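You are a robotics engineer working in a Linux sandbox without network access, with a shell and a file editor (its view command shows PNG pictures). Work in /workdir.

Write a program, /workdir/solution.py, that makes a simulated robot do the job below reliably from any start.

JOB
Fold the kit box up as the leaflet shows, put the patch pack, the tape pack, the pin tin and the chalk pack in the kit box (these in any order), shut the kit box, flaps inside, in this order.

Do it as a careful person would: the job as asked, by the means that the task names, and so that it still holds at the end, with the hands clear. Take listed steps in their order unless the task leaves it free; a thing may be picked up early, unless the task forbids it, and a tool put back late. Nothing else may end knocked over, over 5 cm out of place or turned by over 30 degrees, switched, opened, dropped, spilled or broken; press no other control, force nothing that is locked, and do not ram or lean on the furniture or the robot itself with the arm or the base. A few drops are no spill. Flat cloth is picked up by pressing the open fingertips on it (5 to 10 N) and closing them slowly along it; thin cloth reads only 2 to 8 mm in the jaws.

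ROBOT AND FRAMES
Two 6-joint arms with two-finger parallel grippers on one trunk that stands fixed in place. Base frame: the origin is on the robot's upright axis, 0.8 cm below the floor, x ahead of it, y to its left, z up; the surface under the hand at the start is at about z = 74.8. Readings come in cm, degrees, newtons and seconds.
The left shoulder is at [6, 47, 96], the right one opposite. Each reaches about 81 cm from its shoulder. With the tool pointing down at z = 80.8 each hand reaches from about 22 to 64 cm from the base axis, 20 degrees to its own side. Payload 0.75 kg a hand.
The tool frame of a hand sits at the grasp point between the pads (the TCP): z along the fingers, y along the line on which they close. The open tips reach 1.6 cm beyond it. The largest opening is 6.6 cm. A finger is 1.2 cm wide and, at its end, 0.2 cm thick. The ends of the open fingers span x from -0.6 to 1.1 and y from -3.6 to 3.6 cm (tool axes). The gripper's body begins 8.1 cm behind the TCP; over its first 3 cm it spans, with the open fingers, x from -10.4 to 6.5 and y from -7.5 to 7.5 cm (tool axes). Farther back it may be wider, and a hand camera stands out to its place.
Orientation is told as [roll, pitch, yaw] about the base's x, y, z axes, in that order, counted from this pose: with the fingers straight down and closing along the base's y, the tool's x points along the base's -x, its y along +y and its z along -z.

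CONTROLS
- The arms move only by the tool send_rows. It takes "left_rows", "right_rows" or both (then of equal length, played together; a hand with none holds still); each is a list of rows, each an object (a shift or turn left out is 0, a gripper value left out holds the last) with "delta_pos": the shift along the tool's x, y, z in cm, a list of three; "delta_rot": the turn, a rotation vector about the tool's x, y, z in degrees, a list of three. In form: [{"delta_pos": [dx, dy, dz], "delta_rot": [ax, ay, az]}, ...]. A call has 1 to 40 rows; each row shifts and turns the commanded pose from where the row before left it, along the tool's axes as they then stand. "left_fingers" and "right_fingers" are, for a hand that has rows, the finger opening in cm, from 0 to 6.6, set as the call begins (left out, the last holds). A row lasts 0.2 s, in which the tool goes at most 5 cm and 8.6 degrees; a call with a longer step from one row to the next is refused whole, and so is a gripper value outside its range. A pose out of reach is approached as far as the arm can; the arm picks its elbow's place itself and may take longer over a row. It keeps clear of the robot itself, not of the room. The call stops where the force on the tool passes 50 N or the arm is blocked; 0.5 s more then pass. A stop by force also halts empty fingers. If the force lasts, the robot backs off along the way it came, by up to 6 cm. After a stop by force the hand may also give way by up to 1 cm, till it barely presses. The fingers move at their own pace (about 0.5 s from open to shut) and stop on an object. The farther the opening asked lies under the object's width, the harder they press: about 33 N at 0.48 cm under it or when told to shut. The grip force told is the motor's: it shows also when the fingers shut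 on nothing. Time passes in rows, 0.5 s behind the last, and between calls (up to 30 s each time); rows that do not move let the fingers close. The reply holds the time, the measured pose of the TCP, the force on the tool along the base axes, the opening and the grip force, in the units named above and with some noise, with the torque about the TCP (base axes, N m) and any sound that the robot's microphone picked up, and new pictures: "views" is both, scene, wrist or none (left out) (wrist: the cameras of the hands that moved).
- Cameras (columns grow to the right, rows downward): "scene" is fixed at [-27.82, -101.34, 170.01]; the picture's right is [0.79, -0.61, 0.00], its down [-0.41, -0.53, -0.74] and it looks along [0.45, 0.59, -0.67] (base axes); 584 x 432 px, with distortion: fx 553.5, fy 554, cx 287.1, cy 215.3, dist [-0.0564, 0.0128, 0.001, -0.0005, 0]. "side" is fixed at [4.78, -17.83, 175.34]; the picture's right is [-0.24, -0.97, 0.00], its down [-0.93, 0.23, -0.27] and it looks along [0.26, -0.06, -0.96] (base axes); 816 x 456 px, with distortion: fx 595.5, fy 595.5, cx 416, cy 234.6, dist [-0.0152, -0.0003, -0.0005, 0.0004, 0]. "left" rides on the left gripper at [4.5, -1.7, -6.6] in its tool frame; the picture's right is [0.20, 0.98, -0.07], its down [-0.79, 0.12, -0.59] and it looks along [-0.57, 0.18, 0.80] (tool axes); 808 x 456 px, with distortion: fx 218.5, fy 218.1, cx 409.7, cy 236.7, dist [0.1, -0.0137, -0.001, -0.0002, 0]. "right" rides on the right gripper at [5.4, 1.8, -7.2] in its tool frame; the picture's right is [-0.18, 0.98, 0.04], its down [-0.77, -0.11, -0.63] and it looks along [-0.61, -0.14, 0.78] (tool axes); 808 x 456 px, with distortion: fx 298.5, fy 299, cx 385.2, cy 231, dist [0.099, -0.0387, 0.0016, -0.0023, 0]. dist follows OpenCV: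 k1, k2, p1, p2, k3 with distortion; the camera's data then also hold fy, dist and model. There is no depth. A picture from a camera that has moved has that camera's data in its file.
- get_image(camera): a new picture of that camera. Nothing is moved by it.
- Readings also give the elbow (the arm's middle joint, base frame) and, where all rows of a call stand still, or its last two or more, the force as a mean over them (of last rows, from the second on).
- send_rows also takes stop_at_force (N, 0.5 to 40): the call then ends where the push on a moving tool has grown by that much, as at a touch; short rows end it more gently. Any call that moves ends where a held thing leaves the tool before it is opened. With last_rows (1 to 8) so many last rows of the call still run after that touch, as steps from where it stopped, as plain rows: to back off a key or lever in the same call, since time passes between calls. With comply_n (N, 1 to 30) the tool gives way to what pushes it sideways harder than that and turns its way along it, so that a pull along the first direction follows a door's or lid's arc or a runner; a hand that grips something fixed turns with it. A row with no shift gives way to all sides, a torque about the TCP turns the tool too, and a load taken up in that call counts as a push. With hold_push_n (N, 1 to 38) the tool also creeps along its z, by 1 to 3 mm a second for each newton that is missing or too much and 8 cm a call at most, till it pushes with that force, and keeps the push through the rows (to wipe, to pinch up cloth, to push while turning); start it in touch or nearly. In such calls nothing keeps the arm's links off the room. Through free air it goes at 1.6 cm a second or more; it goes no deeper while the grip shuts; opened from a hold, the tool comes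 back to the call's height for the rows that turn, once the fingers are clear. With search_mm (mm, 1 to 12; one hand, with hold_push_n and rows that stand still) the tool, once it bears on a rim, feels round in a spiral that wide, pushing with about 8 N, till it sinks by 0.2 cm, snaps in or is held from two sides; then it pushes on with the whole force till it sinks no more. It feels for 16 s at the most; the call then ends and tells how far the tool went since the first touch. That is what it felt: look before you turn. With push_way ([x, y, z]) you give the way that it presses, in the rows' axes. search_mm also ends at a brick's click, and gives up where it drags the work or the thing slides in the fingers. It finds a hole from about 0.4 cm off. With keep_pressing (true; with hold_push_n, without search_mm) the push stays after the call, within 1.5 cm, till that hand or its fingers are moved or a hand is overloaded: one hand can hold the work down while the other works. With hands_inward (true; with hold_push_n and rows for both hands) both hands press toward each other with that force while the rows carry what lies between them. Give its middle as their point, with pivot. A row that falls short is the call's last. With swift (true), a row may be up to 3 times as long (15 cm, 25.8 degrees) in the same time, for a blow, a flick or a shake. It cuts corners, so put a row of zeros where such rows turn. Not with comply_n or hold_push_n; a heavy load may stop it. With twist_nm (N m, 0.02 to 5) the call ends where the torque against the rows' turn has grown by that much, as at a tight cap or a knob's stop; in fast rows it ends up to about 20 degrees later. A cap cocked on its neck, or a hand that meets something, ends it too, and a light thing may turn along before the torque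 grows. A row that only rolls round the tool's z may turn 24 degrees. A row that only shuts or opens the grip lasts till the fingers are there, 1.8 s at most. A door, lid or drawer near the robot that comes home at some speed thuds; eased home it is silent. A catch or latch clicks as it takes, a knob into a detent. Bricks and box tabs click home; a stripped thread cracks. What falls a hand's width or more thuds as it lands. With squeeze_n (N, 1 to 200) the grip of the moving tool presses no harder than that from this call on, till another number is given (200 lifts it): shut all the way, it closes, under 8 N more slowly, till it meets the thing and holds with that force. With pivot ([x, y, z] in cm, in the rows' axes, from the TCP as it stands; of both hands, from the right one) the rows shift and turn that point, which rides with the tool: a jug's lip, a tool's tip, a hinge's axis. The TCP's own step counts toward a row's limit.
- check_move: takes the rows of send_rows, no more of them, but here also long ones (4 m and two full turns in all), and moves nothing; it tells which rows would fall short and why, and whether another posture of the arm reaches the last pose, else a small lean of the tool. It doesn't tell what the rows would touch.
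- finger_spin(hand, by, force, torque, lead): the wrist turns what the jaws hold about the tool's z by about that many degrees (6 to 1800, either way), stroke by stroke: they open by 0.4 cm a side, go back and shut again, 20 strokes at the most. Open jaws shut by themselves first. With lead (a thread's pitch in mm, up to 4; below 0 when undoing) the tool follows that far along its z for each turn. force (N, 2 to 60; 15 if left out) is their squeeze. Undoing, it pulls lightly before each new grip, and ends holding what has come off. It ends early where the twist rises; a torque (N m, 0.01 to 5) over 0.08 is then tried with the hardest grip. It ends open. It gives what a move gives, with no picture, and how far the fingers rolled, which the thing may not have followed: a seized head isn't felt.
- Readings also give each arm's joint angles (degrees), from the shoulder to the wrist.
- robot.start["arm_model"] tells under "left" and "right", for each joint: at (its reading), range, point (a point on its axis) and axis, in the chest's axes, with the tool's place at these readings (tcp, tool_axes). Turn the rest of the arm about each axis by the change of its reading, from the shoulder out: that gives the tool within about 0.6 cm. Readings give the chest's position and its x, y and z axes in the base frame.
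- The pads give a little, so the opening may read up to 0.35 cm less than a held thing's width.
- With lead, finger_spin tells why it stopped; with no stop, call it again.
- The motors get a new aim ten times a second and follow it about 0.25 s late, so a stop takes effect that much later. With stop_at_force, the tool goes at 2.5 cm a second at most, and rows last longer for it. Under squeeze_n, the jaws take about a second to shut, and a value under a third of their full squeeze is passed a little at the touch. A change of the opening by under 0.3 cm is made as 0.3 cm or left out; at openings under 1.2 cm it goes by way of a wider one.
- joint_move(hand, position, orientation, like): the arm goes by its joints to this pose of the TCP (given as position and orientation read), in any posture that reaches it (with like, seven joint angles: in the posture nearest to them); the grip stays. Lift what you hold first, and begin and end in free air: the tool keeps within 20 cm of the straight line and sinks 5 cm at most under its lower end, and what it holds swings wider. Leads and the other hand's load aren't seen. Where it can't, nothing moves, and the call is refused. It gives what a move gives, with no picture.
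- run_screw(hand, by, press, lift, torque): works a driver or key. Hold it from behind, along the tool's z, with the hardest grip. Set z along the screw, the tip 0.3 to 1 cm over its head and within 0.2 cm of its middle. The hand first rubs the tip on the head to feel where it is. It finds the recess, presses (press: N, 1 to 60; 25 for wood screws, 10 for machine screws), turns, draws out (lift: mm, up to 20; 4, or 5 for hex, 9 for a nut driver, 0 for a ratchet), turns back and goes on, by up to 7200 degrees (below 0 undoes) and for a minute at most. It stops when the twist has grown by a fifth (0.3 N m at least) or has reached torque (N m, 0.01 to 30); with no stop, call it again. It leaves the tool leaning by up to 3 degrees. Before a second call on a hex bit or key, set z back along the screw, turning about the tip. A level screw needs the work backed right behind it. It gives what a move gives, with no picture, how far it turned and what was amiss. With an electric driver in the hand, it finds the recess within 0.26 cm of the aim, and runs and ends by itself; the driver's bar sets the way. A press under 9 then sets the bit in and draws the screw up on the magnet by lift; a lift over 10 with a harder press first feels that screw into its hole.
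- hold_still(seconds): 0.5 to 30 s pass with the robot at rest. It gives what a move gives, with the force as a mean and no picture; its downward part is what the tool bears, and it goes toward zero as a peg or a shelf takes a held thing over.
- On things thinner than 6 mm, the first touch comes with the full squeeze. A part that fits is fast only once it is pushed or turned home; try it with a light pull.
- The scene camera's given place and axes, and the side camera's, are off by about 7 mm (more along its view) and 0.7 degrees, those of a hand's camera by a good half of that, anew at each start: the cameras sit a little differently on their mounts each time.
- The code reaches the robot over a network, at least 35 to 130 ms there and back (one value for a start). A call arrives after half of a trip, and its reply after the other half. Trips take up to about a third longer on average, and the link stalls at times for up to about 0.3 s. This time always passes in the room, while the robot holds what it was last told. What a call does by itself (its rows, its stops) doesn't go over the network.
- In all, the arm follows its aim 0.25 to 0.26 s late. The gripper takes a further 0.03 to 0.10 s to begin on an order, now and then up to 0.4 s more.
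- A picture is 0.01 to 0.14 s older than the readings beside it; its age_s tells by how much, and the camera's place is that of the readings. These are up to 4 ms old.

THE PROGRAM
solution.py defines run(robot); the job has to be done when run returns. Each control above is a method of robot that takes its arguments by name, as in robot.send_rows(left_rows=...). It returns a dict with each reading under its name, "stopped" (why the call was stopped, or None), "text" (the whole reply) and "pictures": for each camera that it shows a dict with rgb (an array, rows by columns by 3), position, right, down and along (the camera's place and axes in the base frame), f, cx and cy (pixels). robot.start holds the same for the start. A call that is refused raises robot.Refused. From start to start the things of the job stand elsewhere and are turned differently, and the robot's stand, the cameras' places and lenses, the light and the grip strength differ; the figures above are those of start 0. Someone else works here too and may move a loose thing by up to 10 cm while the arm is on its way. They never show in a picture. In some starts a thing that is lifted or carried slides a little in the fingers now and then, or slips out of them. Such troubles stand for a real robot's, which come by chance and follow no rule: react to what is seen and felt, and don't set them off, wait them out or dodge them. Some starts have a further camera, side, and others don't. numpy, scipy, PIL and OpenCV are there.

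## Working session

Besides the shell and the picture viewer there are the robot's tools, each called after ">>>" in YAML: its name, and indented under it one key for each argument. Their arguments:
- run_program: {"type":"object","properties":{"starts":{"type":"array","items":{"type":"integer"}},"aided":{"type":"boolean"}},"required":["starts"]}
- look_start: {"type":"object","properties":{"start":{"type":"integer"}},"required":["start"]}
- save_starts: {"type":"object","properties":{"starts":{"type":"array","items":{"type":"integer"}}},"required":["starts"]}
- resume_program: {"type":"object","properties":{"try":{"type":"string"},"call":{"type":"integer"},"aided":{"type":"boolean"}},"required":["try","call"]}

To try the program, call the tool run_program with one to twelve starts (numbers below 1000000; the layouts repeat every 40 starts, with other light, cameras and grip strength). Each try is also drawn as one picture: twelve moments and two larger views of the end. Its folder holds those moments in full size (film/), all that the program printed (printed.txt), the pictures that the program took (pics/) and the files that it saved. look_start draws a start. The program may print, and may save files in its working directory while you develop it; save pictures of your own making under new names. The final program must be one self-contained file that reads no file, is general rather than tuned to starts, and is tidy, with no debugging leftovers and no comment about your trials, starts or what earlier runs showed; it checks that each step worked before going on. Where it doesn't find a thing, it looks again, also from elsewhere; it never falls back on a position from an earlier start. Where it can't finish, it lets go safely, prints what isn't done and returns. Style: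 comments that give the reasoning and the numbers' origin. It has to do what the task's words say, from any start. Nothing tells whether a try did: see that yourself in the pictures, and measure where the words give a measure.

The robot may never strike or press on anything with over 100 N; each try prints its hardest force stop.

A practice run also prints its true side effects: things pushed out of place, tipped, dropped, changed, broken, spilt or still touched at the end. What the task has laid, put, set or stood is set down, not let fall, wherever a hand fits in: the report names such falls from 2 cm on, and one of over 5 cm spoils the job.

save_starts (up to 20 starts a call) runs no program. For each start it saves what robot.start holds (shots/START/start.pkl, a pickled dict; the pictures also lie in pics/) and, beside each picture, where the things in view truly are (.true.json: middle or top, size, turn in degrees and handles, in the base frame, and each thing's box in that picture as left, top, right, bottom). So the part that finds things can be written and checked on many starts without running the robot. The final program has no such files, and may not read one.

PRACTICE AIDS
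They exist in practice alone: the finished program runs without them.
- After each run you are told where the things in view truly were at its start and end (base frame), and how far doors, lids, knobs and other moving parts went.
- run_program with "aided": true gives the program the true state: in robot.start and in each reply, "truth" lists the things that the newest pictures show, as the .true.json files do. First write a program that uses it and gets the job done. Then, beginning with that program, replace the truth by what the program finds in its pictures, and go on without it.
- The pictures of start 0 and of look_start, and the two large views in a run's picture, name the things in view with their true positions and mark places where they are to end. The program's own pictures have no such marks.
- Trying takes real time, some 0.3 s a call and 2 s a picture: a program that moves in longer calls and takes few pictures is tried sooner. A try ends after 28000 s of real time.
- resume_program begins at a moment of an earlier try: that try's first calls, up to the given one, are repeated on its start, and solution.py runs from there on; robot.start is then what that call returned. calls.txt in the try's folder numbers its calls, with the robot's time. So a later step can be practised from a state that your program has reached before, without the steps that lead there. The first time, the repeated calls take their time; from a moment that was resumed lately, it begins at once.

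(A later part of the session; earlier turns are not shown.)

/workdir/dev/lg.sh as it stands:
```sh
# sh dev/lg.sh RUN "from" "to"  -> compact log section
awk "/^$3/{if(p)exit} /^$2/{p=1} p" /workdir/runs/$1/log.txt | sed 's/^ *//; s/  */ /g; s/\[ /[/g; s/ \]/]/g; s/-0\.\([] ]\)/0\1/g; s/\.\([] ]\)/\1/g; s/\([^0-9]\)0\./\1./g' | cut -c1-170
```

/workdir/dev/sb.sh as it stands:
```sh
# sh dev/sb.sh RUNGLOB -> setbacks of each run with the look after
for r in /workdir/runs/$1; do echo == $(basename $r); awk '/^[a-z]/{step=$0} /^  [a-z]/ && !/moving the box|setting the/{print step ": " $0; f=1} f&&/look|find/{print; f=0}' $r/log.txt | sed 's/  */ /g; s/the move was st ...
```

>>> run_program:
  starts: [201,202,203,204,212,156,136,213,215,218]
  aided: true

```text
start 201: the program ran to its end; ended at 2736 s after 1360 calls; force stops 0; side effects: kit box lid is still touched; kit box left dust is still touched; picture: runs/095_start201/film.png
truly, at the start (base frame, cm): kit box middle [36.5, -26.4, 73.4], turned 165.0 degrees; patch pack middle [54.2, 13.0, 74.3], turned -117.0 degrees; kit box inside top [36.4, -26.5, 73.6], turned 165.0 degrees; tape pack middle [47.8, 7.9, 74.2], turned -12.0 degrees; pin tin middle [30.7, 6.1, 74.3], turned 36.0 degrees; chalk pack middle [37.5, -3.2, 74.2], turned 74.0 degrees; kit box right side middle [25.5, -23.5, 73.4], turned to -0.0 degrees (shut 90.0, open 0.0); kit box front wall middle [39.2, -15.9, 73.4], turned to -0.0 degrees (shut 90.0, open 0.0); kit box wall top middle [40.0, -13.0, 73.4], turned to -0.0 degrees (shut 90.0, open 0.0); kit box right front ear middle [28.3, -13.1, 73.4], turned to -0.0 degrees (shut 90.0, open 0.0); kit box back wall middle [33.7, -36.9, 73.4], turned to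 -0.0 degrees (shut 90.0, open 0.0); kit box left side middle [47.4, -29.3, 73.4], turned to -0.0 degrees (shut 90.0, open 0.0); kit box inner wall middle [40.7, -10.2, 73.4], turned to -0.0 degrees (shut 90.0, open 0.0); kit box right back ear middle [22.8, -33.9, 73.4], turned to 0.0 degrees (shut 90.0, open 0.0); kit box left front ear middle [50.1, -18.9, 73.4], turned to -0.0 degrees (shut 90.0, open 0.0); leaflet middle [62.8, -26.4, 86.6], turned -102.0 degrees
truly, at the end (base frame, cm): kit box middle [34.0, -24.4, 73.4], turned 41.0 degrees; patch pack middle [38.9, -21.0, 74.6], turned -49.0 degrees; kit box inside top [33.9, -24.3, 73.6], turned 41.0 degrees; tape pack middle [41.1, -25.4, 74.5], turned 41.0 degrees; pin tin middle [36.3, -29.0, 74.6], turned 39.0 degrees; chalk pack middle [35.0, -23.3, 74.5], turned -49.0 degrees; kit box left side middle [27.4, -30.1, 76.1], turned to 89.4 degrees (shut 90.0, open 0.0); kit box wall top middle [39.1, -30.4, 78.7], turned to 91.9 degrees (shut 90.0, open 0.0); kit box left lid wing middle [18.1, -19.9, 83.5], turned to 67.2 degrees (shut 90.0, open 0.0); reel rod middle [47.2, 42.6, 80.4], turned 87.0 degrees; rod collar middle [37.6, 36.1, 73.8], turned 72.0 degrees; kit box lid flap middle [23.7, -12.6, 90.2], turned to 97.9 degrees (shut 90.0, open 0.0); rod collar middle [38.8, 42.8, 73.8], turned 82.0 degrees; kit box front wall middle [39.3, -30.6, 76.1], turned to 89.5 degrees (shut 90.0, open 0.0); kit box inner wall middle [38.8, -30.1, 76.1], turned to 87.3 degrees (shut 90.0, open 0.0); kit box left back ear middle [24.5, -22.2, 76.1], turned to 89.2 degrees (shut 90.0, open 0.0)
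truly, parts that move: kit box right side turns from 90 (shut) to 0 (open) degrees: -0 at the start, -0 to 136.5 on the way, 89.4 at the end; kit box front wall turns from 90 (shut) to 0 (open) degrees: -0 at the start, -0.1 to 92.4 on the way, 89.5 at the end; kit box wall top turns from 90 (shut) to 0 (open) degrees: -0 at the start, -0.8 to 94 on the way, 91.9 at the end; kit box right front ear turns from 90 (shut) to 0 (open) degrees: -0 at the start, -4.3 to 160.6 on the way, 89.6 at the end; kit box back wall turns from 90 (shut) to 0 (open) degrees: -0 at the start, -1.1 to 90.7 on the way, 20.2 at the end; kit box left side turns from 90 (shut) to 0 (open) degrees: -0 at the start, -0 to 141.1 on the way, 89.4 at the end; kit box inner wall turns from 90 (shut) to 0 (open) degrees: -0 at the start, -0.4 to 138.4 on the way, 87.3 at the end; kit box right back ear turns from 90 (shut) to 0 (open) degrees: 0 at the start, -4.3 to 168.4 on the way, 96.4 at the end
Stopped: the box is not to be made out in the pictures. Not done: bringing the lid's wings inside; shutting the lid.
sim 2736 real 2878

start 202: the program ran to its end; ended at 2474 s after 1287 calls; force stops 0; side effects: none; picture: runs/095_start202/film.png
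truly, at the start (base frame, cm): kit box middle [35.9, -30.5, 73.3], turned 158.0 degrees; patch pack middle [40.0, -4.7, 74.1], turned 81.0 degrees; kit box inside top [35.8, -30.6, 73.5], turned 158.0 degrees; tape pack middle [50.2, 9.4, 74.1], turned 95.0 degrees; pin tin middle [42.8, 16.6, 74.2], turned 48.0 degrees; chalk pack middle [50.6, -8.3, 74.1], turned 157.0 degrees; kit box left side middle [46.4, -34.7, 73.3], turned to -0.0 degrees (shut 90.0, open 0.0); side wall middle [48.1, 23.9, 78.9], turned -127.0 degrees; kit box left front ear middle [50.4, -24.7, 73.3], turned to -0.0 degrees (shut 90.0, open 0.0); kit box front wall middle [39.9, -20.4, 73.3], turned to -0.0 degrees (shut 90.0, open 0.0); kit box wall top middle [41.0, -17.7, 73.3], turned to -0.0 degrees (shut 90.0, open 0.0); kit box inner wall middle [42.1, -14.9, 73.3], turned to -0.0 degrees (shut 90.0, open 0.0); kit box left back ear middle [42.4, -44.7, 73.3], turned to 0.0 degrees (shut 90.0, open 0.0); kit box back wall middle [31.9, -40.5, 73.3], turned to -0.0 degrees (shut 90.0, open 0.0); leaflet middle [68.9, -34.1, 86.5], turned -98.0 degrees; kit box right side middle [25.4, -26.3, 73.3], turned to -0.0 degrees (shut 90.0, open 0.0)
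truly, at the end (base frame, cm): kit box inside top [36.3, -8.3, 73.5], turned 144.0 degrees; rod collar middle [37.2, 37.9, 73.7], turned 108.0 degrees; reel rod middle [49.4, 40.5, 79.9], turned 73.0 degrees; side wall middle [48.1, 23.9, 78.9], turned -127.0 degrees; side wall middle [51.5, 28.3, 78.9], turned -127.0 degrees; kit box back wall middle [31.6, -14.7, 76.0], turned to 90.6 degrees (shut 90.0, open 0.0); slotted block middle [49.8, 26.1, 74.3], turned -127.0 degrees; reel rod middle [57.6, 37.9, 79.9], turned 73.0 degrees; rod block middle [53.5, 39.2, 74.5], turned -107.0 degrees; kit box left lid wing middle [43.0, -13.1, 76.2], turned to 88.1 degrees (shut 90.0, open 0.0); kit box lid middle [36.1, -8.5, 78.2], turned to 92.4 degrees (shut 90.0, open 0.0); kit box left side middle [43.4, -13.2, 76.0], turned to 89.8 degrees (shut 90.0, open 0.0)
truly, parts that move: kit box left side turns from 90 (shut) to 0 (open) degrees: -0 at the start, -0 to 138.6 on the way, 89.8 at the end; kit box left front ear turns from 90 (shut) to 0 (open) degrees: -0 at the start, -8.1 to 158.7 on the way, 89.6 at the end; kit box front wall turns from 90 (shut) to 0 (open) degrees: -0 at the start, -0.1 to 91.9 on the way, 89.5 at the end; kit box wall top turns from 90 (shut) to 0 (open) degrees: -0 at the start, -0.3 to 94.6 on the way, 92.3 at the end; kit box inner wall turns from 90 (shut) to 0 (open) degrees: -0 at the start, -0.5 to 133.8 on the way, 87 at the end; kit box left back ear turns from 90 (shut) to 0 (open) degrees: 0 at the start, -8.1 to 159.1 on the way, 94.1 at the end; kit box back wall turns from 90 (shut) to 0 (open) degrees: -0 at the start, -0.9 to 90.6 on the way, 90.6 at the end; kit box right side turns from 90 (shut) to 0 (open) degrees: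 -0 at the start, -0 to 147.9 on the way, 89.8 at the end
The kit box is folded, packed and shut.
sim 2474 real 2496

start 203: the program ran to its end; ended at 2389 s after 1234 calls; force stops 0; side effects: none; picture: runs/095_start203/film.png
truly, at the start (base frame, cm): kit box middle [39.1, -20.7, 73.8], turned -166.0 degrees; patch pack middle [42.5, 11.8, 74.7], turned 136.0 degrees; kit box inside top [39.2, -20.9, 74.0], turned -166.0 degrees; tape pack middle [41.3, 24.5, 74.5], turned -87.0 degrees; pin tin middle [64.2, 9.2, 74.7], turned -92.0 degrees; chalk pack middle [32.9, 10.2, 74.6], turned 158.0 degrees; kit box back wall middle [41.8, -31.2, 73.8], turned to -0.0 degrees (shut 90.0, open 0.0); kit box right side middle [28.2, -23.5, 73.8], turned to -0.0 degrees (shut 90.0, open 0.0); kit box front wall middle [36.5, -10.2, 73.8], turned to -0.0 degrees (shut 90.0, open 0.0); kit box left side middle [50.1, -17.9, 73.8], turned to -0.0 degrees (shut 90.0, open 0.0); kit box wall top middle [35.7, -7.3, 73.8], turned to -0.0 degrees (shut 90.0, open 0.0); kit box right back ear middle [30.8, -33.9, 73.8], turned to 0.0 degrees (shut 90.0, open 0.0); kit box right front ear middle [25.5, -13.0, 73.8], turned to -0.0 degrees (shut 90.0, open 0.0); kit box left back ear middle [52.7, -28.3, 73.8], turned to 0.0 degrees (shut 90.0, open 0.0); kit box left front ear middle [47.5, -7.5, 73.8], turned to -0.0 degrees (shut 90.0, open 0.0); kit box inner wall middle [35.0, -4.4, 73.8], turned to -0.0 degrees (shut 90.0, open 0.0)
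truly, at the end (base frame, cm): kit box inside top [36.2, -7.0, 74.0], turned 137.0 degrees; side wall middle [50.5, 34.4, 79.5], turned -99.0 degrees; reel rod middle [50.3, 49.0, 81.1], turned 89.0 degrees; side wall middle [51.4, 40.0, 79.5], turned -99.0 degrees; rod collar middle [35.7, 56.1, 74.2], turned 110.0 degrees; slotted block middle [50.9, 37.2, 74.8], turned -99.0 degrees; kit box back wall middle [30.8, -12.9, 76.5], turned to 90.5 degrees (shut 90.0, open 0.0); rod block middle [55.2, 48.9, 75.2], turned -91.0 degrees; reel rod middle [60.0, 48.8, 81.1], turned 89.0 degrees; kit box left lid wing middle [42.3, -12.6, 76.7], turned to 88.0 degrees (shut 90.0, open 0.0); kit box left side middle [42.7, -12.7, 76.5], turned to 89.7 degrees (shut 90.0, open 0.0); kit box lid middle [36.0, -7.2, 78.7], turned to 92.5 degrees (shut 90.0, open 0.0)
truly, parts that move: kit box back wall turns from 90 (shut) to 0 (open) degrees: -0 at the start, -0.4 to 90.6 on the way, 90.5 at the end; kit box right side turns from 90 (shut) to 0 (open) degrees: -0 at the start, -0 to 137.9 on the way, 89.4 at the end; kit box front wall turns from 90 (shut) to 0 (open) degrees: -0 at the start, -0.1 to 92.1 on the way, 89.5 at the end; kit box left side turns from 90 (shut) to 0 (open) degrees: -0 at the start, -0 to 141.9 on the way, 89.7 at the end; kit box wall top turns from 90 (shut) to 0 (open) degrees: -0 at the start, -0.2 to 94.1 on the way, 92.6 at the end; kit box right back ear turns from 90 (shut) to 0 (open) degrees: 0 at the start, -6.7 to 157.1 on the way, 92.8 at the end; kit box right front ear turns from 90 (shut) to 0 (open) degrees: -0 at the start, -6.7 to 160.9 on the way, 89.6 at the end; kit box left back ear turns from 90 (shut) to 0 (open) degrees: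 0 at the start, -15.4 to 156.8 on the way, 92.6 at the end
The kit box is folded, packed and shut.
sim 2388 real 2504

start 204: the program ran to its end; ended at 2350 s after 1251 calls; force stops 0; side effects: none; picture: runs/095_start204/film.png
truly, at the start (base frame, cm): kit box middle [40.8, -18.9, 74.5], turned 170.0 degrees; patch pack middle [35.4, 16.0, 75.4], turned -98.0 degrees; kit box inside top [40.8, -19.1, 74.6], turned 170.0 degrees; tape pack middle [35.5, 5.6, 75.2], turned -8.0 degrees; pin tin middle [52.3, 8.3, 75.3], turned 110.0 degrees; chalk pack middle [54.8, 22.4, 75.3], turned -14.0 degrees; kit box right side middle [29.7, -16.9, 74.5], turned to -0.0 degrees (shut 90.0, open 0.0); kit box right front ear middle [31.6, -6.3, 74.5], turned to -0.0 degrees (shut 90.0, open 0.0); kit box front wall middle [42.7, -8.3, 74.5], turned to -0.0 degrees (shut 90.0, open 0.0); kit box wall top middle [43.3, -5.3, 74.5], turned to -0.0 degrees (shut 90.0, open 0.0); kit box inner wall middle [43.8, -2.4, 74.5], turned to -0.0 degrees (shut 90.0, open 0.0); kit box right back ear middle [27.8, -27.5, 74.5], turned to 0.0 degrees (shut 90.0, open 0.0); kit box back wall middle [38.9, -29.6, 74.5], turned to -0.0 degrees (shut 90.0, open 0.0); kit box left front ear middle [53.8, -10.3, 74.5], turned to -0.0 degrees (shut 90.0, open 0.0); kit box left side middle [52.0, -20.9, 74.5], turned to -0.0 degrees (shut 90.0, open 0.0); kit box left back ear middle [50.0, -31.5, 74.5], turned to 0.0 degrees (shut 90.0, open 0.0)
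truly, at the end (base frame, cm): kit box middle [36.5, -8.9, 74.5], turned 136.0 degrees; tape pack middle [36.5, -5.0, 75.5], turned 136.0 degrees; rod collar middle [37.4, 40.6, 74.8], turned 117.0 degrees; side wall middle [46.6, 37.0, 80.1], turned -58.0 degrees; rod collar middle [34.4, 51.6, 74.8], turned 140.0 degrees; reel rod middle [49.1, 47.8, 81.1], turned 91.0 degrees; side wall middle [49.5, 32.2, 80.1], turned -58.0 degrees; slotted block middle [48.1, 34.6, 75.5], turned -58.0 degrees; kit box back wall middle [30.9, -14.8, 77.2], turned to 90.6 degrees (shut 90.0, open 0.0); kit box left lid wing middle [42.5, -14.6, 81.1], turned to 87.3 degrees (shut 90.0, open 0.0); kit box lid middle [35.8, -9.7, 82.9], turned to 66.0 degrees (shut 90.0, open 0.0); rod block middle [53.4, 47.9, 75.7], turned -89.0 degrees; reel rod middle [57.8, 47.9, 81.1], turned 91.0 degrees; kit box left side middle [42.8, -14.9, 77.2], turned to 89.0 degrees (shut 90.0, open 0.0); kit box right back ear middle [27.1, -10.4, 77.2], turned to 94.3 degrees (shut 90.0, open 0.0)
truly, parts that move: kit box right side turns from 90 (shut) to 0 (open) degrees: -0 at the start, -0 to 140.2 on the way, 88.9 at the end; kit box right front ear turns from 90 (shut) to 0 (open) degrees: -0 at the start, -11.6 to 159.6 on the way, 89.6 at the end; kit box front wall turns from 90 (shut) to 0 (open) degrees: -0 at the start, -0.1 to 90.5 on the way, 89.5 at the end; kit box wall top turns from 90 (shut) to 0 (open) degrees: -0 at the start, -0.5 to 90.6 on the way, 86.7 at the end; kit box inner wall turns from 90 (shut) to 0 (open) degrees: -0 at the start, -0.3 to 131.9 on the way, 92.5 at the end; kit box right back ear turns from 90 (shut) to 0 (open) degrees: 0 at the start, -11.5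 to 159.1 on the way, 94.3 at the end; kit box back wall turns from 90 (shut) to 0 (open) degrees: -0 at the start, -0.3 to 90.6 on the way, 90.6 at the end; kit box left front ear turns from 90 (shut) to 0 (open) degrees: -0 at the start, -9.6 to 156.9 on the way, 89.6 at the end
Stopped: shutting the lid did not succeed. Not done: shutting the lid.
sim 2350 real 2301

start 212: the program ran to its end; ended at 733 s after 320 calls; force stops 0; side effects: none; picture: runs/095_start212/film.png
truly, at the start (base frame, cm): kit box middle [28.0, -21.8, 74.5], turned 164.0 degrees; patch pack middle [40.2, 22.3, 75.4], turned -84.0 degrees; kit box inside top [28.0, -21.9, 74.6], turned 164.0 degrees; tape pack middle [44.9, -2.0, 75.3], turned 87.0 degrees; pin tin middle [39.5, 7.2, 75.3], turned -121.0 degrees; chalk pack middle [32.8, 17.4, 75.3], turned -164.0 degrees; kit box inner wall middle [32.6, -5.6, 74.5], turned to -0.0 degrees (shut 90.0, open 0.0); kit box wall top middle [31.8, -8.5, 74.5], turned to -0.0 degrees (shut 90.0, open 0.0); kit box front wall middle [31.0, -11.3, 74.5], turned to -0.0 degrees (shut 90.0, open 0.0); side wall middle [45.3, 29.2, 80.0], turned -101.0 degrees; kit box right front ear middle [20.1, -8.4, 74.5], turned to -0.0 degrees (shut 90.0, open 0.0); kit box left front ear middle [41.8, -14.5, 74.5], turned to -0.0 degrees (shut 90.0, open 0.0); slotted block middle [45.9, 31.9, 75.4], turned -101.0 degrees; side wall middle [46.4, 34.6, 80.0], turned -101.0 degrees; kit box left side middle [38.9, -24.8, 74.5], turned to -0.0 degrees (shut 90.0, open 0.0); kit box right side middle [17.1, -18.7, 74.5], turned to -0.0 degrees (shut 90.0, open 0.0)
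truly, at the end (base frame, cm): kit box middle [34.8, -31.2, 74.5], turned 164.0 degrees; patch pack middle [40.2, 22.3, 75.4], turned -84.0 degrees; kit box inside top [34.8, -31.4, 74.6], turned 164.0 degrees; tape pack middle [31.8, 27.9, 75.3], turned -90.0 degrees; pin tin middle [39.5, 7.2, 75.3], turned -121.0 degrees; chalk pack middle [32.8, 17.4, 75.3], turned -164.0 degrees; kit box back wall middle [31.9, -41.7, 74.5], turned to 0.0 degrees (shut 90.0, open 0.0); kit box right back ear middle [21.0, -38.5, 74.5], turned to 0.0 degrees (shut 90.0, open 0.0); kit box lid middle [29.0, -51.6, 74.5], turned to -0.0 degrees (shut 90.0, open 0.0); kit box right lid wing middle [19.1, -49.1, 74.5], turned to 0.0 degrees (shut 90.0, open 0.0); kit box left back ear middle [41.9, -44.5, 76.5], turned to 0.0 degrees (shut 90.0, open 0.0); rod collar middle [32.7, 47.0, 74.8], turned 137.0 degrees; side wall middle [46.4, 34.6, 80.0], turned -101.0 degrees; side wall middle [45.3, 29.2, 80.0], turned -101.0 degrees; kit box right side middle [24.0, -28.1, 74.5], turned to 0.0 degrees (shut 90.0, open 0.0); kit box left side middle [44.9, -34.1, 76.5], turned to 48.5 degrees (shut 90.0, open 0.0)
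truly, parts that move: kit box inner wall turns from 90 (shut) to 0 (open) degrees: -0 at the start, -0 to -0 on the way, 0 at the end; kit box wall top turns from 90 (shut) to 0 (open) degrees: -0 at the start, -0 to -0 on the way, 0 at the end; kit box front wall turns from 90 (shut) to 0 (open) degrees: -0 at the start, -0 to 0.1 on the way, 0 at the end; kit box right front ear turns from 90 (shut) to 0 (open) degrees: -0 at the start, -0 to -0 on the way, 0 at the end; kit box left front ear turns from 90 (shut) to 0 (open) degrees: -0 at the start, -0 to -0 on the way, 0 at the end; kit box left side turns from 90 (shut) to 0 (open) degrees: -0 at the start, -0 to 85 on the way, 48.5 at the end; kit box right side turns from 90 (shut) to 0 (open) degrees: -0 at the start, -0 to -0 on the way, 0 at the end; kit box back wall turns from 90 (shut) to 0 (open) degrees: -0 at the start, -0 to 0.1 on the way, 0 at the end
Stopped: folding up the near side did not succeed. Not done: folding up the near side; folding up the inner; turning in the far ba
sim 732 real 639

start 156: the program ran to its end; ended at 2376 s after 1240 calls; force stops 0; side effects: none; picture: runs/095_start156/film.png
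truly, at the start (base frame, cm): kit box middle [34.5, -11.3, 73.7], turned 157.0 degrees; patch pack middle [45.2, 22.3, 74.6], turned -60.0 degrees; kit box inside top [34.5, -11.5, 73.9], turned 157.0 degrees; tape pack middle [32.9, 27.2, 74.4], turned 89.0 degrees; pin tin middle [60.8, 15.4, 74.6], turned 18.0 degrees; chalk pack middle [57.7, 21.7, 74.5], turned 137.0 degrees; kit box front wall middle [38.7, -1.3, 73.7], turned to -0.0 degrees (shut 90.0, open 0.0); kit box wall top middle [39.9, 1.5, 73.7], turned to -0.0 degrees (shut 90.0, open 0.0); kit box right front ear middle [28.2, 3.0, 73.7], turned to -0.0 degrees (shut 90.0, open 0.0); kit box right side middle [24.1, -6.9, 73.7], turned to -0.0 degrees (shut 90.0, open 0.0); kit box inner wall middle [41.0, 4.2, 73.7], turned to -0.0 degrees (shut 90.0, open 0.0); kit box left front ear middle [49.1, -5.7, 73.7], turned to -0.0 degrees (shut 90.0, open 0.0); kit box left side middle [45.0, -15.7, 73.7], turned to -0.0 degrees (shut 90.0, open 0.0); kit box back wall middle [30.4, -21.3, 73.7], turned to -0.0 degrees (shut 90.0, open 0.0); kit box right back ear middle [20.0, -16.9, 73.7], turned to 0.0 degrees (shut 90.0, open 0.0); kit box left back ear middle [40.8, -25.6, 73.7], turned to 0.0 degrees (shut 90.0, open 0.0)
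truly, at the end (base frame, cm): kit box middle [35.9, -9.8, 73.7], turned 147.0 degrees; kit box inside top [35.8, -10.0, 73.9], turned 147.0 degrees; side wall middle [49.0, 36.4, 79.6], turned -131.0 degrees; side wall middle [52.9, 40.8, 79.6], turned -131.0 degrees; kit box back wall middle [31.4, -16.6, 76.4], turned to 90.5 degrees (shut 90.0, open 0.0); rod collar middle [38.5, 58.6, 74.0], turned 57.0 degrees; slotted block middle [51.0, 38.6, 74.8], turned -131.0 degrees; reel rod middle [53.9, 55.0, 80.2], turned 40.0 degrees; kit box lid middle [35.6, -10.2, 78.6], turned to 92.5 degrees (shut 90.0, open 0.0); kit box left lid wing middle [42.7, -14.5, 76.6], turned to 88.0 degrees (shut 90.0, open 0.0); rod collar middle [38.1, 65.3, 74.0], turned 60.0 degrees; kit box left side middle [43.1, -14.5, 76.4], turned to 89.7 degrees (shut 90.0, open 0.0); reel rod middle [59.4, 48.5, 80.2], turned 40.0 degrees
truly, parts that move: kit box front wall turns from 90 (shut) to 0 (open) degrees: -0 at the start, -0.1 to 91 on the way, 89.5 at the end; kit box wall top turns from 90 (shut) to 0 (open) degrees: -0 at the start, -0.3 to 93.9 on the way, 92.7 at the end; kit box right front ear turns from 90 (shut) to 0 (open) degrees: -0 at the start, -11.9 to 163.7 on the way, 89.6 at the end; kit box right side turns from 90 (shut) to 0 (open) degrees: -0 at the start, -0 to 140.4 on the way, 89.7 at the end; kit box inner wall turns from 90 (shut) to 0 (open) degrees: -0 at the start, -0.4 to 131.1 on the way, 86.5 at the end; kit box left front ear turns from 90 (shut) to 0 (open) degrees: -0 at the start, -8.9 to 157.3 on the way, 89.6 at the end; kit box left side turns from 90 (shut) to 0 (open) degrees: -0 at the start, -0 to 138.9 on the way, 89.7 at the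 end; kit box back wall turns from 90 (shut) to 0 (open) degrees: -0 at the start, -0.9 to 90.6 on the way, 90.5 at the end
The kit box is folded, packed and shut.
sim 2375 real 2477

start 136: the program ran to its end; ended at 2313 s after 1211 calls; force stops 0; side effects: none; picture: runs/095_start136/film.png
truly, at the start (base frame, cm): kit box middle [39.7, -24.1, 74.2], turned 161.0 degrees; patch pack middle [31.9, -0.3, 75.0], turned 6.0 degrees; kit box inside top [39.6, -24.3, 74.3], turned 161.0 degrees; tape pack middle [54.1, 15.1, 74.9], turned -68.0 degrees; pin tin middle [33.1, 12.0, 75.0], turned 61.0 degrees; chalk pack middle [47.9, 8.7, 74.9], turned 109.0 degrees; kit box right side middle [29.0, -20.5, 74.2], turned to -0.0 degrees (shut 90.0, open 0.0); kit box front wall middle [43.2, -13.9, 74.2], turned to -0.0 degrees (shut 90.0, open 0.0); kit box right front ear middle [32.5, -10.3, 74.2], turned to -0.0 degrees (shut 90.0, open 0.0); kit box back wall middle [36.2, -34.4, 74.2], turned to -0.0 degrees (shut 90.0, open 0.0); kit box right back ear middle [25.5, -30.7, 74.2], turned to 0.0 degrees (shut 90.0, open 0.0); side wall middle [48.5, 26.5, 80.1], turned -70.0 degrees; kit box wall top middle [44.2, -11.0, 74.2], turned to -0.0 degrees (shut 90.0, open 0.0); kit box left side middle [50.4, -27.8, 74.2], turned to -0.0 degrees (shut 90.0, open 0.0); kit box inner wall middle [45.1, -8.3, 74.2], turned to -0.0 degrees (shut 90.0, open 0.0); side wall middle [46.5, 32.1, 80.1], turned -70.0 degrees
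truly, at the end (base frame, cm): kit box inside top [36.9, -10.8, 74.3], turned 145.0 degrees; reel rod middle [42.1, 40.3, 81.1], turned 103.0 degrees; rod collar middle [30.8, 34.3, 74.5], turned 85.0 degrees; rod collar middle [29.2, 41.8, 74.5], turned 114.0 degrees; side wall middle [46.5, 32.1, 80.1], turned -70.0 degrees; reel rod middle [51.1, 42.4, 81.1], turned 103.0 degrees; side wall middle [48.5, 26.5, 80.1], turned -70.0 degrees; rod block middle [46.6, 41.4, 75.5], turned -77.0 degrees; slotted block middle [47.5, 29.3, 75.2], turned -70.0 degrees; kit box left back ear middle [37.3, -20.3, 76.8], turned to 92.4 degrees (shut 90.0, open 0.0); kit box back wall middle [32.3, -17.3, 76.8], turned to 90.5 degrees (shut 90.0, open 0.0); kit box lid middle [36.7, -11.0, 79.1], turned to 92.5 degrees (shut 90.0, open 0.0); dispenser base middle [50.5, 56.7, 75.2], turned -83.0 degrees; kit box left lid wing middle [43.6, -15.6, 77.0], turned to 88.1 degrees (shut 90.0, open 0.0); kit box left side middle [44.1, -15.6, 76.8], turned to 89.7 degrees (shut 90.0, open 0.0)
truly, parts that move: kit box right side turns from 90 (shut) to 0 (open) degrees: -0 at the start, -0 to 138.3 on the way, 89.9 at the end; kit box front wall turns from 90 (shut) to 0 (open) degrees: -0 at the start, -0.2 to 91.4 on the way, 89.5 at the end; kit box right front ear turns from 90 (shut) to 0 (open) degrees: -0 at the start, -7.5 to 161.3 on the way, 89.6 at the end; kit box back wall turns from 90 (shut) to 0 (open) degrees: -0 at the start, -0.3 to 90.6 on the way, 90.5 at the end; kit box right back ear turns from 90 (shut) to 0 (open) degrees: 0 at the start, -7.5 to 161.3 on the way, 95.5 at the end; kit box wall top turns from 90 (shut) to 0 (open) degrees: -0 at the start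, -0.5 to 89.8 on the way, 88.1 at the end; kit box left side turns from 90 (shut) to 0 (open) degrees: -0 at the start, -0 to 135 on the way, 89.7 at the end; kit box inner wall turns from 90 (shut) to 0 (open) degrees: -0 at the start, -0.5 to 135.8 on the way, 91.1 at the end
The kit box is folded, packed and shut.
sim 2313 real 2347

start 213: the program ran to its end; ended at 3929 s after 2010 calls; force stops 0; side effects: none; picture: runs/095_start213/film.png
truly, at the start (base frame, cm): kit box middle [40.2, -2.6, 73.6], turned -156.0 degrees; patch pack middle [23.8, 29.4, 74.4], turned -35.0 degrees; kit box inside top [40.3, -2.8, 73.8], turned -156.0 degrees; tape pack middle [42.2, 33.9, 74.3], turned 158.0 degrees; pin tin middle [23.2, 18.1, 74.5], turned -176.0 degrees; chalk pack middle [29.3, 39.1, 74.3], turned -115.0 degrees; side wall middle [20.6, 52.5, 76.0], turned 133.0 degrees; slotted block middle [17.5, 57.5, 74.6], turned -47.0 degrees; side wall middle [26.6, 51.1, 73.9], turned -20.0 degrees; reel rod middle [13.6, 67.4, 80.3], turned 115.0 degrees; rod block middle [10.1, 64.8, 74.8], turned -54.0 degrees; kit box right lid wing middle [39.6, -26.4, 73.6], turned to 0.0 degrees (shut 90.0, open 0.0); dispenser base middle [1.2, 74.1, 74.6], turned -49.0 degrees; kit box right back ear middle [34.3, -17.0, 73.6], turned to 0.0 degrees (shut 90.0, open 0.0); leaflet middle [22.2, 87.4, 86.7], turned -56.0 degrees; kit box inner wall middle [33.4, 12.7, 73.6], turned to -0.0 degrees (shut 90.0, open 0.0)
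truly, at the end (base frame, cm): kit box middle [48.4, 14.0, 73.6], turned 132.0 degrees; patch pack middle [46.1, 15.1, 74.7], turned -62.0 degrees; kit box inside top [48.3, 13.8, 73.8], turned 132.0 degrees; tape pack middle [50.3, 18.3, 74.6], turned 128.0 degrees; pin tin middle [55.3, 12.6, 74.8], turned 16.0 degrees; chalk pack middle [51.3, 8.8, 74.6], turned 29.0 degrees; kit box right lid wing middle [35.3, 14.4, 85.5], turned to 63.1 degrees (shut 90.0, open 0.0); side wall middle [20.7, 52.4, 76.0], turned 133.0 degrees; side wall middle [26.6, 51.1, 73.9], turned -67.0 degrees; kit box lid flap middle [42.0, 8.1, 92.4], turned to 101.8 degrees (shut 90.0, open 0.0); kit box right side middle [42.5, 20.4, 76.3], turned to 89.2 degrees (shut 90.0, open 0.0); slotted block middle [17.6, 57.4, 74.6], turned -47.0 degrees; kit box lid middle [40.1, 6.4, 85.3], turned to 43.2 degrees (shut 90.0, open 0.0); kit box right back ear middle [39.1, 13.3, 76.3], turned to 99.1 degrees (shut 90.0, open 0.0); reel rod middle [6.6, 62.1, 80.3], turned 128.0 degrees; reel rod middle [13.6, 67.4, 80.3], turned 115.0 degrees
truly, parts that move: kit box right lid wing turns from 90 (shut) to 0 (open) degrees: 0 at the start, 0 to 109.1 on the way, 63.1 at the end; kit box right back ear turns from 90 (shut) to 0 (open) degrees: 0 at the start, -1.4 to 170.3 on the way, 99.1 at the end; kit box inner wall turns from 90 (shut) to 0 (open) degrees: -0 at the start, -0.2 to 127.4 on the way, 89.3 at the end; kit box right front ear turns from 90 (shut) to 0 (open) degrees: -0 at the start, -1.4 to 153.9 on the way, 89.6 at the end; kit box wall top turns from 90 (shut) to 0 (open) degrees: -0 at the start, -0.3 to 93.9 on the way, 89.9 at the end; kit box front wall turns from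 90 (shut) to 0 (open) degrees: -0 at the start, -0.2 to 92.6 on the way, 89.5 at the end; kit box right side turns from 90 (shut) to 0 (open) degrees: -0 at the start, -0 to 135 on the way, 89.2 at the end; kit box lid flap turns from 90 (shut) to 0 (open) degrees: 0 at the start, 0 to 172 on the way, 101.8 at the end
Stopped: the box is not to be made out in the pictures. Not done: shutting the lid.
sim 3928 real 5562

start 215: the program ran to its end; ended at 3083 s after 1539 calls; force stops 0; side effects: none; picture: runs/095_start215/film.png
truly, at the start (base frame, cm): kit box middle [34.8, -26.0, 74.6], turned 172.0 degrees; patch pack middle [37.2, 22.2, 75.5], turned 22.0 degrees; kit box inside top [34.7, -26.1, 74.7], turned 172.0 degrees; tape pack middle [36.3, 0.7, 75.3], turned 25.0 degrees; pin tin middle [54.2, 9.2, 75.4], turned -153.0 degrees; chalk pack middle [46.0, 3.3, 75.4], turned 138.0 degrees; side wall middle [51.5, 22.1, 80.7], turned -130.0 degrees; kit box front wall middle [36.3, -15.2, 74.6], turned to -0.0 degrees (shut 90.0, open 0.0); kit box inner wall middle [37.1, -9.4, 74.6], turned to -0.0 degrees (shut 90.0, open 0.0); kit box wall top middle [36.7, -12.3, 74.6], turned to -0.0 degrees (shut 90.0, open 0.0); kit box left front ear middle [47.5, -16.9, 74.6], turned to -0.0 degrees (shut 90.0, open 0.0); kit box left side middle [46.0, -27.5, 74.6], turned to -0.0 degrees (shut 90.0, open 0.0); kit box right front ear middle [25.1, -13.7, 74.6], turned to -0.0 degrees (shut 90.0, open 0.0); kit box right side middle [23.6, -24.4, 74.6], turned to -0.0 degrees (shut 90.0, open 0.0); kit box back wall middle [33.2, -36.7, 74.6], turned to -0.0 degrees (shut 90.0, open 0.0); side wall middle [55.5, 26.8, 80.7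], turned -130.0 degrees
truly, at the end (base frame, cm): kit box middle [53.6, -2.1, 74.6], turned 130.0 degrees; patch pack middle [52.1, -0.7, 75.8], turned -140.0 degrees; kit box inside top [53.4, -2.2, 74.7], turned 130.0 degrees; tape pack middle [55.8, 2.9, 75.6], turned -48.0 degrees; pin tin middle [60.0, -2.1, 75.7], turned 161.0 degrees; chalk pack middle [56.3, -5.4, 75.7], turned 53.0 degrees; rod collar middle [36.1, 37.5, 74.9], turned 53.0 degrees; reel rod middle [53.5, 39.6, 81.8], turned 79.0 degrees; rod collar middle [43.9, 48.9, 74.9], turned 39.0 degrees; side wall middle [51.5, 22.1, 80.7], turned -130.0 degrees; side wall middle [55.5, 26.8, 80.7], turned -130.0 degrees; kit box lid flap middle [45.9, -8.6, 91.0], turned to 103.9 degrees (shut 90.0, open 0.0); kit box left lid wing middle [51.1, -15.5, 84.3], turned to 79.3 degrees (shut 90.0, open 0.0); kit box lid middle [43.9, -10.3, 84.1], turned to 73.0 degrees (shut 90.0, open 0.0); slotted block middle [53.5, 24.5, 75.6], turned -130.0 degrees; rod block middle [58.2, 38.6, 75.9], turned -101.0 degrees
truly, parts that move: kit box front wall turns from 90 (shut) to 0 (open) degrees: -0 at the start, -0.1 to 91.8 on the way, 89.5 at the end; kit box inner wall turns from 90 (shut) to 0 (open) degrees: -0 at the start, -0.4 to 135.6 on the way, 91.3 at the end; kit box wall top turns from 90 (shut) to 0 (open) degrees: -0 at the start, -0.4 to 90.8 on the way, 87.9 at the end; kit box left front ear turns from 90 (shut) to 0 (open) degrees: -0 at the start, -13.5 to 159.7 on the way, 89.6 at the end; kit box left side turns from 90 (shut) to 0 (open) degrees: -0 at the start, -0 to 141.2 on the way, 89.1 at the end; kit box right front ear turns from 90 (shut) to 0 (open) degrees: -0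 at the start, -8.4 to 164.9 on the way, 89.6 at the end; kit box right side turns from 90 (shut) to 0 (open) degrees: -0 at the start, -0 to 138.7 on the way, 89 at the end; kit box back wall turns from 90 (shut) to 0 (open) degrees: -0 at the start, -0.8 to 90.6 on the way, 20.6 at the end
Stopped: the box is not to be made out in the pictures. Not done: shutting the lid.
sim 3082 real 3223

start 218: the program ran to its end; ended at 2393 s after 1265 calls; force stops 0; side effects: none; picture: runs/095_start218/film.png
truly, at the start (base frame, cm): kit box middle [34.5, -20.8, 73.2], turned 154.0 degrees; patch pack middle [36.9, 8.1, 74.0], turned 61.0 degrees; kit box inside top [34.4, -21.0, 73.4], turned 154.0 degrees; tape pack middle [46.3, 2.1, 74.0], turned 46.0 degrees; pin tin middle [37.3, 26.7, 74.1], turned 65.0 degrees; chalk pack middle [51.7, 10.5, 74.1], turned 69.0 degrees; kit box right side middle [24.3, -15.9, 73.2], turned to -0.0 degrees (shut 90.0, open 0.0); kit box front wall middle [39.2, -11.1, 73.2], turned to -0.0 degrees (shut 90.0, open 0.0); kit box right front ear middle [29.0, -6.2, 73.2], turned to -0.0 degrees (shut 90.0, open 0.0); kit box wall top middle [40.5, -8.4, 73.2], turned to -0.0 degrees (shut 90.0, open 0.0); kit box inner wall middle [41.8, -5.8, 73.2], turned to -0.0 degrees (shut 90.0, open 0.0); kit box back wall middle [29.8, -30.6, 73.2], turned to -0.0 degrees (shut 90.0, open 0.0); kit box right back ear middle [19.7, -25.6, 73.2], turned to 0.0 degrees (shut 90.0, open 0.0); kit box left side middle [44.7, -25.8, 73.2], turned to -0.0 degrees (shut 90.0, open 0.0); kit box left front ear middle [49.4, -16.1, 73.2], turned to -0.0 degrees (shut 90.0, open 0.0); leaflet middle [61.1, -21.2, 86.3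], turned -104.0 degrees
truly, at the end (base frame, cm): kit box middle [35.8, -7.2, 73.2], turned 146.0 degrees; kit box inside top [35.7, -7.4, 73.4], turned 146.0 degrees; rod collar middle [31.6, 43.2, 73.6], turned 35.0 degrees; reel rod middle [45.8, 45.5, 79.9], turned 76.0 degrees; rod collar middle [33.8, 53.5, 73.6], turned 135.0 degrees; reel rod middle [54.4, 43.3, 79.9], turned 76.0 degrees; rod block middle [50.1, 44.4, 74.4], turned -104.0 degrees; kit box back wall middle [31.1, -14.0, 75.9], turned to 89.0 degrees (shut 90.0, open 0.0); side wall middle [55.4, 31.8, 78.8], turned -94.0 degrees; side wall middle [55.0, 26.2, 78.8], turned -94.0 degrees; slotted block middle [55.2, 29.0, 74.2], turned -94.0 degrees; kit box left lid wing middle [42.4, -12.2, 76.1], turned to 88.0 degrees (shut 90.0, open 0.0); kit box lid middle [35.5, -7.7, 78.2], turned to 93.5 degrees (shut 90.0, open 0.0); kit box left side middle [42.9, -12.1, 75.9], turned to 89.6 degrees (shut 90.0, open 0.0)
truly, parts that move: kit box right side turns from 90 (shut) to 0 (open) degrees: -0 at the start, -0 to 137.9 on the way, 89.6 at the end; kit box front wall turns from 90 (shut) to 0 (open) degrees: -0 at the start, -0.1 to 90.5 on the way, 89.5 at the end; kit box right front ear turns from 90 (shut) to 0 (open) degrees: -0 at the start, -6.8 to 153.4 on the way, 89.6 at the end; kit box wall top turns from 90 (shut) to 0 (open) degrees: -0 at the start, -0.3 to 89.9 on the way, 86.6 at the end; kit box inner wall turns from 90 (shut) to 0 (open) degrees: -0 at the start, -0.4 to 132.1 on the way, 92.6 at the end; kit box back wall turns from 90 (shut) to 0 (open) degrees: -0 at the start, -1.4 to 90.6 on the way, 89 at the end; kit box right back ear turns from 90 (shut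) to 0 (open) degrees: 0 at the start, -6.8 to 156.1 on the way, 90.3 at the end; kit box left side turns from 90 (shut) to 0 (open) degrees: -0 at the start, -0 to 139.1 on the way, 89.6 at the end
The kit box is folded, packed and shut.
sim 2392 real 2390
```

```bash
cd /workdir; sh dev/sb.sh '095*' 8
```

```text
== 095_start136
== 095_start156
folding up the inner: a move fell short
 [673] look 0.78 [ 41.6 -20.1 -8.4] d[ 0.2 -0.1 -0.5] in=0(0) |
== 095_start201
packing the chalk pack: the chalk pack is not properly between the fingers
 [2249] look 0.55 [38.1 2.6 13.6] d[ 0. 0. -0.4] |
bringing the lid's wings inside: a wing stands on its side wall
 [2471] look 0.50 [ 35.8 -16.2 -35.4] d[-0.2 -4.2 -5.6] ba=45(47) li=35(36) tu=107(103) fw=44(66) nw=53(60) |
bringing the lid's wings inside: the box seems to have been moved
 [2504] look 0.66 [ 35.5 -16.7 -35.5] d[-0.3 -0.5 -0.1] ba=47(47) li=35(36) tu=104(103) fw=68(66) nw=58(60) |
== 095_start202
folding up the far side: the patch pack is not properly between the fingers
 [235] look 0.88 [ 35.9 -30.6 -21.8] d[-0. -0. 0.] fs=0(0) |
== 095_start203
== 095_start204
shutting the lid: a pose is out of the left hand's reach
 [2137] look 0.64 [ 35.4 -9.9 -44.1] d[-0.1 1.2 -4. ] ba=90(90) li=62(62) |
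shutting the lid: a pose is out of the left hand's reach
 [2171] look 0.55 [ 35.5 -9.7 -44.6] d[ 0. 0.1 -0.4] ba=90(90) li=64(64) |
shutting the lid: a pose is out of the left hand's reach
 [2204] look 0.59 [ 35.6 -9.7 -44.2] d[0.1 0.1 0.4] ba=90(90) li=65(65) |
shutting the lid: a pose is out of the left hand's reach
 [2236] look 0.56 [ 35.7 -9.6 -44.4] d[ 0.1 0.1 -0.2] ba=90(90) li=65(65) |
== 095_start212
folding up the near side: a move fell short
 [450] look 0.70 [ 35.2 -30.7 -15.5] d[0.1 0. 0.5] ns=2(0) |
folding up the near side: the right hand shut on nothing
 [476] look 0.74 [ 35.3 -30.7 -15.9] d[ 0.1 -0. -0.4] ns=1(0) |
folding up the near side: the right hand shut on nothing
 [510] look 0.72 [ 35.3 -30.7 -15.9] d[-0. -0. -0.] ns=1(0) |
folding up the near side: the right hand shut on nothing
 [544] look 0.70 [ 35.3 -30.7 -15.9] d[ 0. -0. -0.] ns=2(0) |
== 095_start213
folding up the far side: the panel's edge slipped off the finger
 [338] look 0.97 [37.5 8.2 28.4] d[-0.3 -0.1 -1.1] fs=9(11) |
folding up the near side:  row 1 (left hand): the held thing left the tool
 [599] look 0.79 [41.7 10.4 37.8] d[ 1.4 0.8 -0.2] ns=0(0) |
folding up the far wing: the panel's edge slipped off the finger
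 [1783] look 0.68 [ 49.6 9.1 -48.1] d[-0.8 0.3 3.5] fw=2(2) |
folding up the far wing: the panel's edge slipped off the finger
 [1834] look 0.69 [ 49.1 9.2 -46.8] d[-0.6 0. 1.3] fw=15(15) |
== 095_start215
packing the chalk pack:  row 6 (left hand): the held thing left the tool
 [2367] look 0.44 [37.6 4. 15.6] d[0.2 0.3 0.1] |
bringing the lid's wings inside: a wing stands on its side wall
 [2627] look 0.36 [ 37.1 -14.2 -31.9] d[ 0.7 -2.4 -3.6] ba=43(46) li=9(28) tu=86(103) fw=59(79) nw=67(60) |
== 095_start218
```

```bash
cd /workdir; for r in 201 215 203; do echo == $r; sh dev/lg.sh 095_start$r "bringing" "shutting" | cut -c1-170 | grep -A17 -m1 "^m l \[-[19].* -1[89]" | tail -16; done
```

```text
== 201
m l [-9.3 -19.2 13.8] e[-.2 -.1 -.1] F[-2 2 1] w.22/20 t16.8 
m l [-9.8 -4.2 16.9] e[-.4 -1.1 1.2] F[5 -6 3] w.24/21 t-5.0 
m r [4.4 7.7 9] e[-.1 .1 .3] F[0 1 -3] w.00/15 t-18.8 
m r [9.8 -5.8 15.6] e[.5 -.4 .1] F[6 4 -2] w4.62/0 t-18.5 ba=90
m l [-9.3 -3.6 16.2] e[-.3 -.5 .4] F[3 -4 0] w.19/21 t-3.3 r [6.8 -5.2 15.4] e[.1 -.2 -.1] F[7 5 -1] w4.67/0 t-18.9 li=15 fw=90 nw=75
m l [-7 -2 16.3] e[.7 1.1 .5] F[-14 11 6] w.30/21 t.2 r [7.6 -5.7 15.5] e[.9 -.8 0] F[8 -6 1] w4.51/1 t-18.9 fw=113 nw=79
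m l [-7.3 1.4 14.6] e[.4 .8 .2] F[-1 4 0] w.35/20 t2.7 r [7.3 -1.9 14.3] e[.5 -.4 .1] F[1 -8 1] w4.56/1 t-19.3 li=30
m l [-7.5 3.3 13.2] e[.2 0 .8] F[0 0 8] w.43/21 t5.8 r [7.3 1.1 13.2] e[.5 0 .8] F[2 -10 11] w4.70/5 t-18.8 li=39 tu=107 fw=108 nw=84
m l [-7.1 3.8 13.2] e[.6 -.8 3.3] F[-5 1 24] w.49/21 t8.5 r [7.8 2.5 13.1] e[1 .3 2.9] F[3 -16 28] w4.83/10 t-17.2 fw=103
m l [-6.9 -2.1 15.8] e[.4 1 0] F[-14 10 3] w.38/21 t2.9 r [7.6 -5.6 15.2] e[.9 -.7 -.3] F[11 -2 -3] w4.40/16 t-17.9 ba=56 li=48 tu=119 fw=111
m l [-7.4 1.1 14] e[0 .7 -.4] F[5 0 1] w.43/20 t7.3 r [6.8 -1.9 14] e[0 -.4 -.1] F[4 -6 4] w5.05/20 t-20.2 ba=61 li=57 ns=91 nw=87
m l [-7.1 3.1 13.7] e[.2 -.1 1.2] F[-4 3 11] w.43/21 t11.2 r [7 1.1 13.7] e[.2 0 1.3] F[3 -9 19] w4.86/11 t-19.1 li=61 nbe=116 nw=92
m l [-6.5 4.9 12.8] e[.7 .3 2.8] F[-10 10 24] w.38/20 t12.0 r [7.5 3.2 13] e[.7 .9 2.8] F[5 -4 26] w4.81/10 t-17.7 fs=91 fbe=127 nbe=168
m l [-7.4 -2.7 15.5] e[-.1 .5 -.3] F[-10 7 3] w.38/20 t3.5 r [6.9 -5.2 15.2] e[.1 -.2 -.3] F[7 1 -4] w4.72/6 t-18.3 ba=41 li=55 tu=122 fbe=87 nbe=96
m l [-8.8 -2.6 16.1] e[.7 .5 .4] F[9 -3 2] w.22/21 t-4.8 r [6.8 -5.1 15.5] e[0 -.2 0] F[2 2 -2] w4.70/5 t-18.2 li=48 nw=59
m r [12.7 -5.4 16.3] e[-.1 0 0] F[2 0 -2] w4.46/0 t-19.2 tu=103 fw=66
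== 215
m l [-8.9 -18.9 13.8] e[.2 .1 -.1] F[2 -3 0] w.20/20 t15.7 nw=65
m l [-9.5 -3.7 16.5] e[-.1 -.6 .8] F[6 -5 3] w.20/20 t-4.9 
m r [4.6 7.5 8.6] e[.1 -.1 -.1] F[0 1 -2] w.00/14 t-19.0 li=10
m r [9.8 -5.8 15.6] e[.4 -.3 .1] F[5 3 -1] w4.62/0 t-19.0 ba=87
m l [-9 -3.2 15.8] e[0 0 .1] F[5 -2 0] w.20/19 t-4.1 r [7.1 -5 15.3] e[.3 -.1 -.2] F[3 2 -2] w4.58/0 t-19.1 li=18 fw=89 nw=71
m l [-6.5 -1.7 16.2] e[1.2 1.4 .4] F[-14 12 5] w.40/20 t.8 r [8.2 -5.7 15.6] e[1.5 -.7 0] F[11 -7 2] w4.67/2 t-18.4 fw=108
m l [-6.8 1.6 14.7] e[.9 1.1 .4] F[3 4 0] w.45/19 t3.3 r [7.6 -2 14.2] e[.8 -.4 .1] F[0 -11 3] w4.70/2 t-19.4 li=26 fw=112 nw=77
m l [-7.3 3.7 12.9] e[.4 .4 .5] F[-4 3 8] w.53/19 t5.6 r [7.2 .9 12.8] e[.4 -.2 .4] F[2 -10 7] w4.70/5 t-19.0 li=39
m l [-7 4.2 12.8] e[.7 -.4 2.9] F[-1 1 19] w.57/20 t8.3 r [7.7 2.3 12.7] e[.9 0 2.5] F[2 -16 24] w4.85/8 t-17.7 fw=107 nw=81
m l [-6 -1.5 15.7] e[1.3 1.7 -.1] F[-8 9 4] w.50/20 t4.1 r [6.5 -5.3 14.6] e[-.2 -.4 -.9] F[7 0 -5] w4.67/2 t-20.2 ba=63 tu=112 fw=132
m l [-6.3 1.9 14.3] e[1 1.4 -.1] F[6 2 0] w.55/20 t7.6 r [6.3 -1.7 13.8] e[-.4 -.2 -.3] F[0 -10 2] w4.85/11 t-21.0 ba=69 li=46 fw=127
m l [-6.4 4.1 13.2] e[.9 .9 .7] F[1 4 8] w.57/20 t10.6 r [6.4 1.2 12.8] e[-.4 .1 .4] F[0 -9 9] w4.80/7 t-19.9 li=50 nw=84
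m l [-6.1 4.7 13] e[1.2 0 3] F[-7 5 22] w.65/19 t14.8 r [6.8 2.4 12.7] e[0 .2 2.5] F[1 -18 26] w4.83/9 t-18.1 tu=109
m l [-6.2 -1.9 16] e[1.1 1.3 .2] F[-8 8 3] w.55/20 t4.6 r [6.2 -5.2 14.6] e[-.6 -.2 -.9] F[5 0 -7] w4.55/2 t-20.2 ba=59 li=36 tu=114 fw=136
m l [-9.4 -3.1 15.8] e[.1 0 .1] F[7 -4 0] w.28/20 t-4.9 r [6.6 -5.1 15.2] e[-.1 -.2 -.3] F[3 3 -1] w4.47/1 t-19.4 ba=54 li=32 tu=104 fw=99 nw=65
m r [12.7 -5.4 16.1] e[0 0 -.3] F[-4 -5 0] w4.70/0 t-19.2 fw=79
== 203
m l [-9.2 -19.1 13.9] e[0 -.1 0] F[-6 5 0] w.20/28 t17.3 
m l [-9.7 -3.9 16.4] e[-.2 -.7 .7] F[2 -2 6] w.23/17 t-5.6 li=14
m r [4.5 7.6 8.7] e[0 0 0] F[0 1 -3] w.00/25 t-18.9 
m r [9.9 -5.7 15.6] e[.5 -.2 0] F[4 4 0] w4.59/0 t-18.7 ba=84 nw=64
m l [-9.3 -3.5 15.6] e[-.4 -.4 -.2] F[3 -3 -1] w.20/16 t-4.0 r [6.9 -5.1 15.4] e[.2 -.1 -.1] F[7 5 -2] w4.62/0 t-19.2 ba=90 li=18 fw=79 nw=77
m l [-7.1 -2 15.8] e[.6 1.1 .1] F[-13 10 3] w.36/17 t.4 r [7.8 -5.4 15.6] e[1 -.5 .1] F[10 -3 2] w4.62/0 t-18.6 li=15 fw=105
m l [-7.5 1.3 13.9] e[.2 .8 -.4] F[-4 5 1] w.40/18 t3.1 r [7.2 -1.9 14.3] e[.4 -.3 .1] F[2 -9 6] w4.65/2 t-19.4 li=31 nw=82
m l [-7.7 3.3 12.7] e[0 0 .3] F[-4 3 6] w.40/16 t5.6 r [7 1.1 13.3] e[.2 0 .9] F[2 -10 12] w4.72/4 t-18.7 li=39 tu=106 ns=90 nw=86
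m l [-7.3 4 12.7] e[.4 -.7 2.7] F[-5 3 20] w.43/17 t8.6 r [7.6 2.6 13.2] e[.8 .4 3] F[2 -15 28] w4.72/8 t-17.3 fw=101
m l [-7.1 -2.3 15.1] e[.2 .8 -.7] F[-12 8 0] w.33/13 t2.7 r [6.9 -5.3 15.2] e[.2 -.3 -.3] F[8 0 -1] w4.49/1 t-18.9 ba=74 li=35 tu=132 fw=110 nw=93
m l [-7.6 1.1 13.4] e[-.3 .6 -1] F[-6 3 -2] w.36/14 t6.3 r [6.4 -1.6 14] e[-.4 -.1 -.2] F[2 -7 1] w4.52/1 t-20.0 
m l [-7.8 3.5 11.4] e[-.5 .3 -1.1] F[-3 2 -1] w.36/15 t9.4 r [6.2 1.1 12.3] e[-.6 0 0] F[1 -7 4] w4.52/2 t-19.9 li=49
m l [-7.8 4.4 9.3] e[-.5 -.2 -.7] F[-3 0 0] w.36/15 t12.0 r [6.2 2.5 10.7] e[-.5 .3 .5] F[2 -7 8] w4.55/3 t-19.3 li=56
m l [-7.9 4.8 6.8] e[-.7 -.6 -.7] F[-4 0 0] w.40/15 t14.0 r [6.1 3.5 8.7] e[-.7 .6 .6] F[2 -4 9] w4.55/3 t-19.0 li=68 tu=138 nw=96
m l [-8.5 5.2 6.7] e[-.3 -.3 -.7] F[8 -3 -8] w.33/13 t-.3 r [5.9 3.6 8.5] e[-.9 .7 .4] F[-3 0 6] w4.59/3 t-19.0 tu=127 nw=87
m r [10.3 2.4 8.6] e[0 0 -.3] F[-3 -3 1] w4.46/0 t-19.3 fw=87
```

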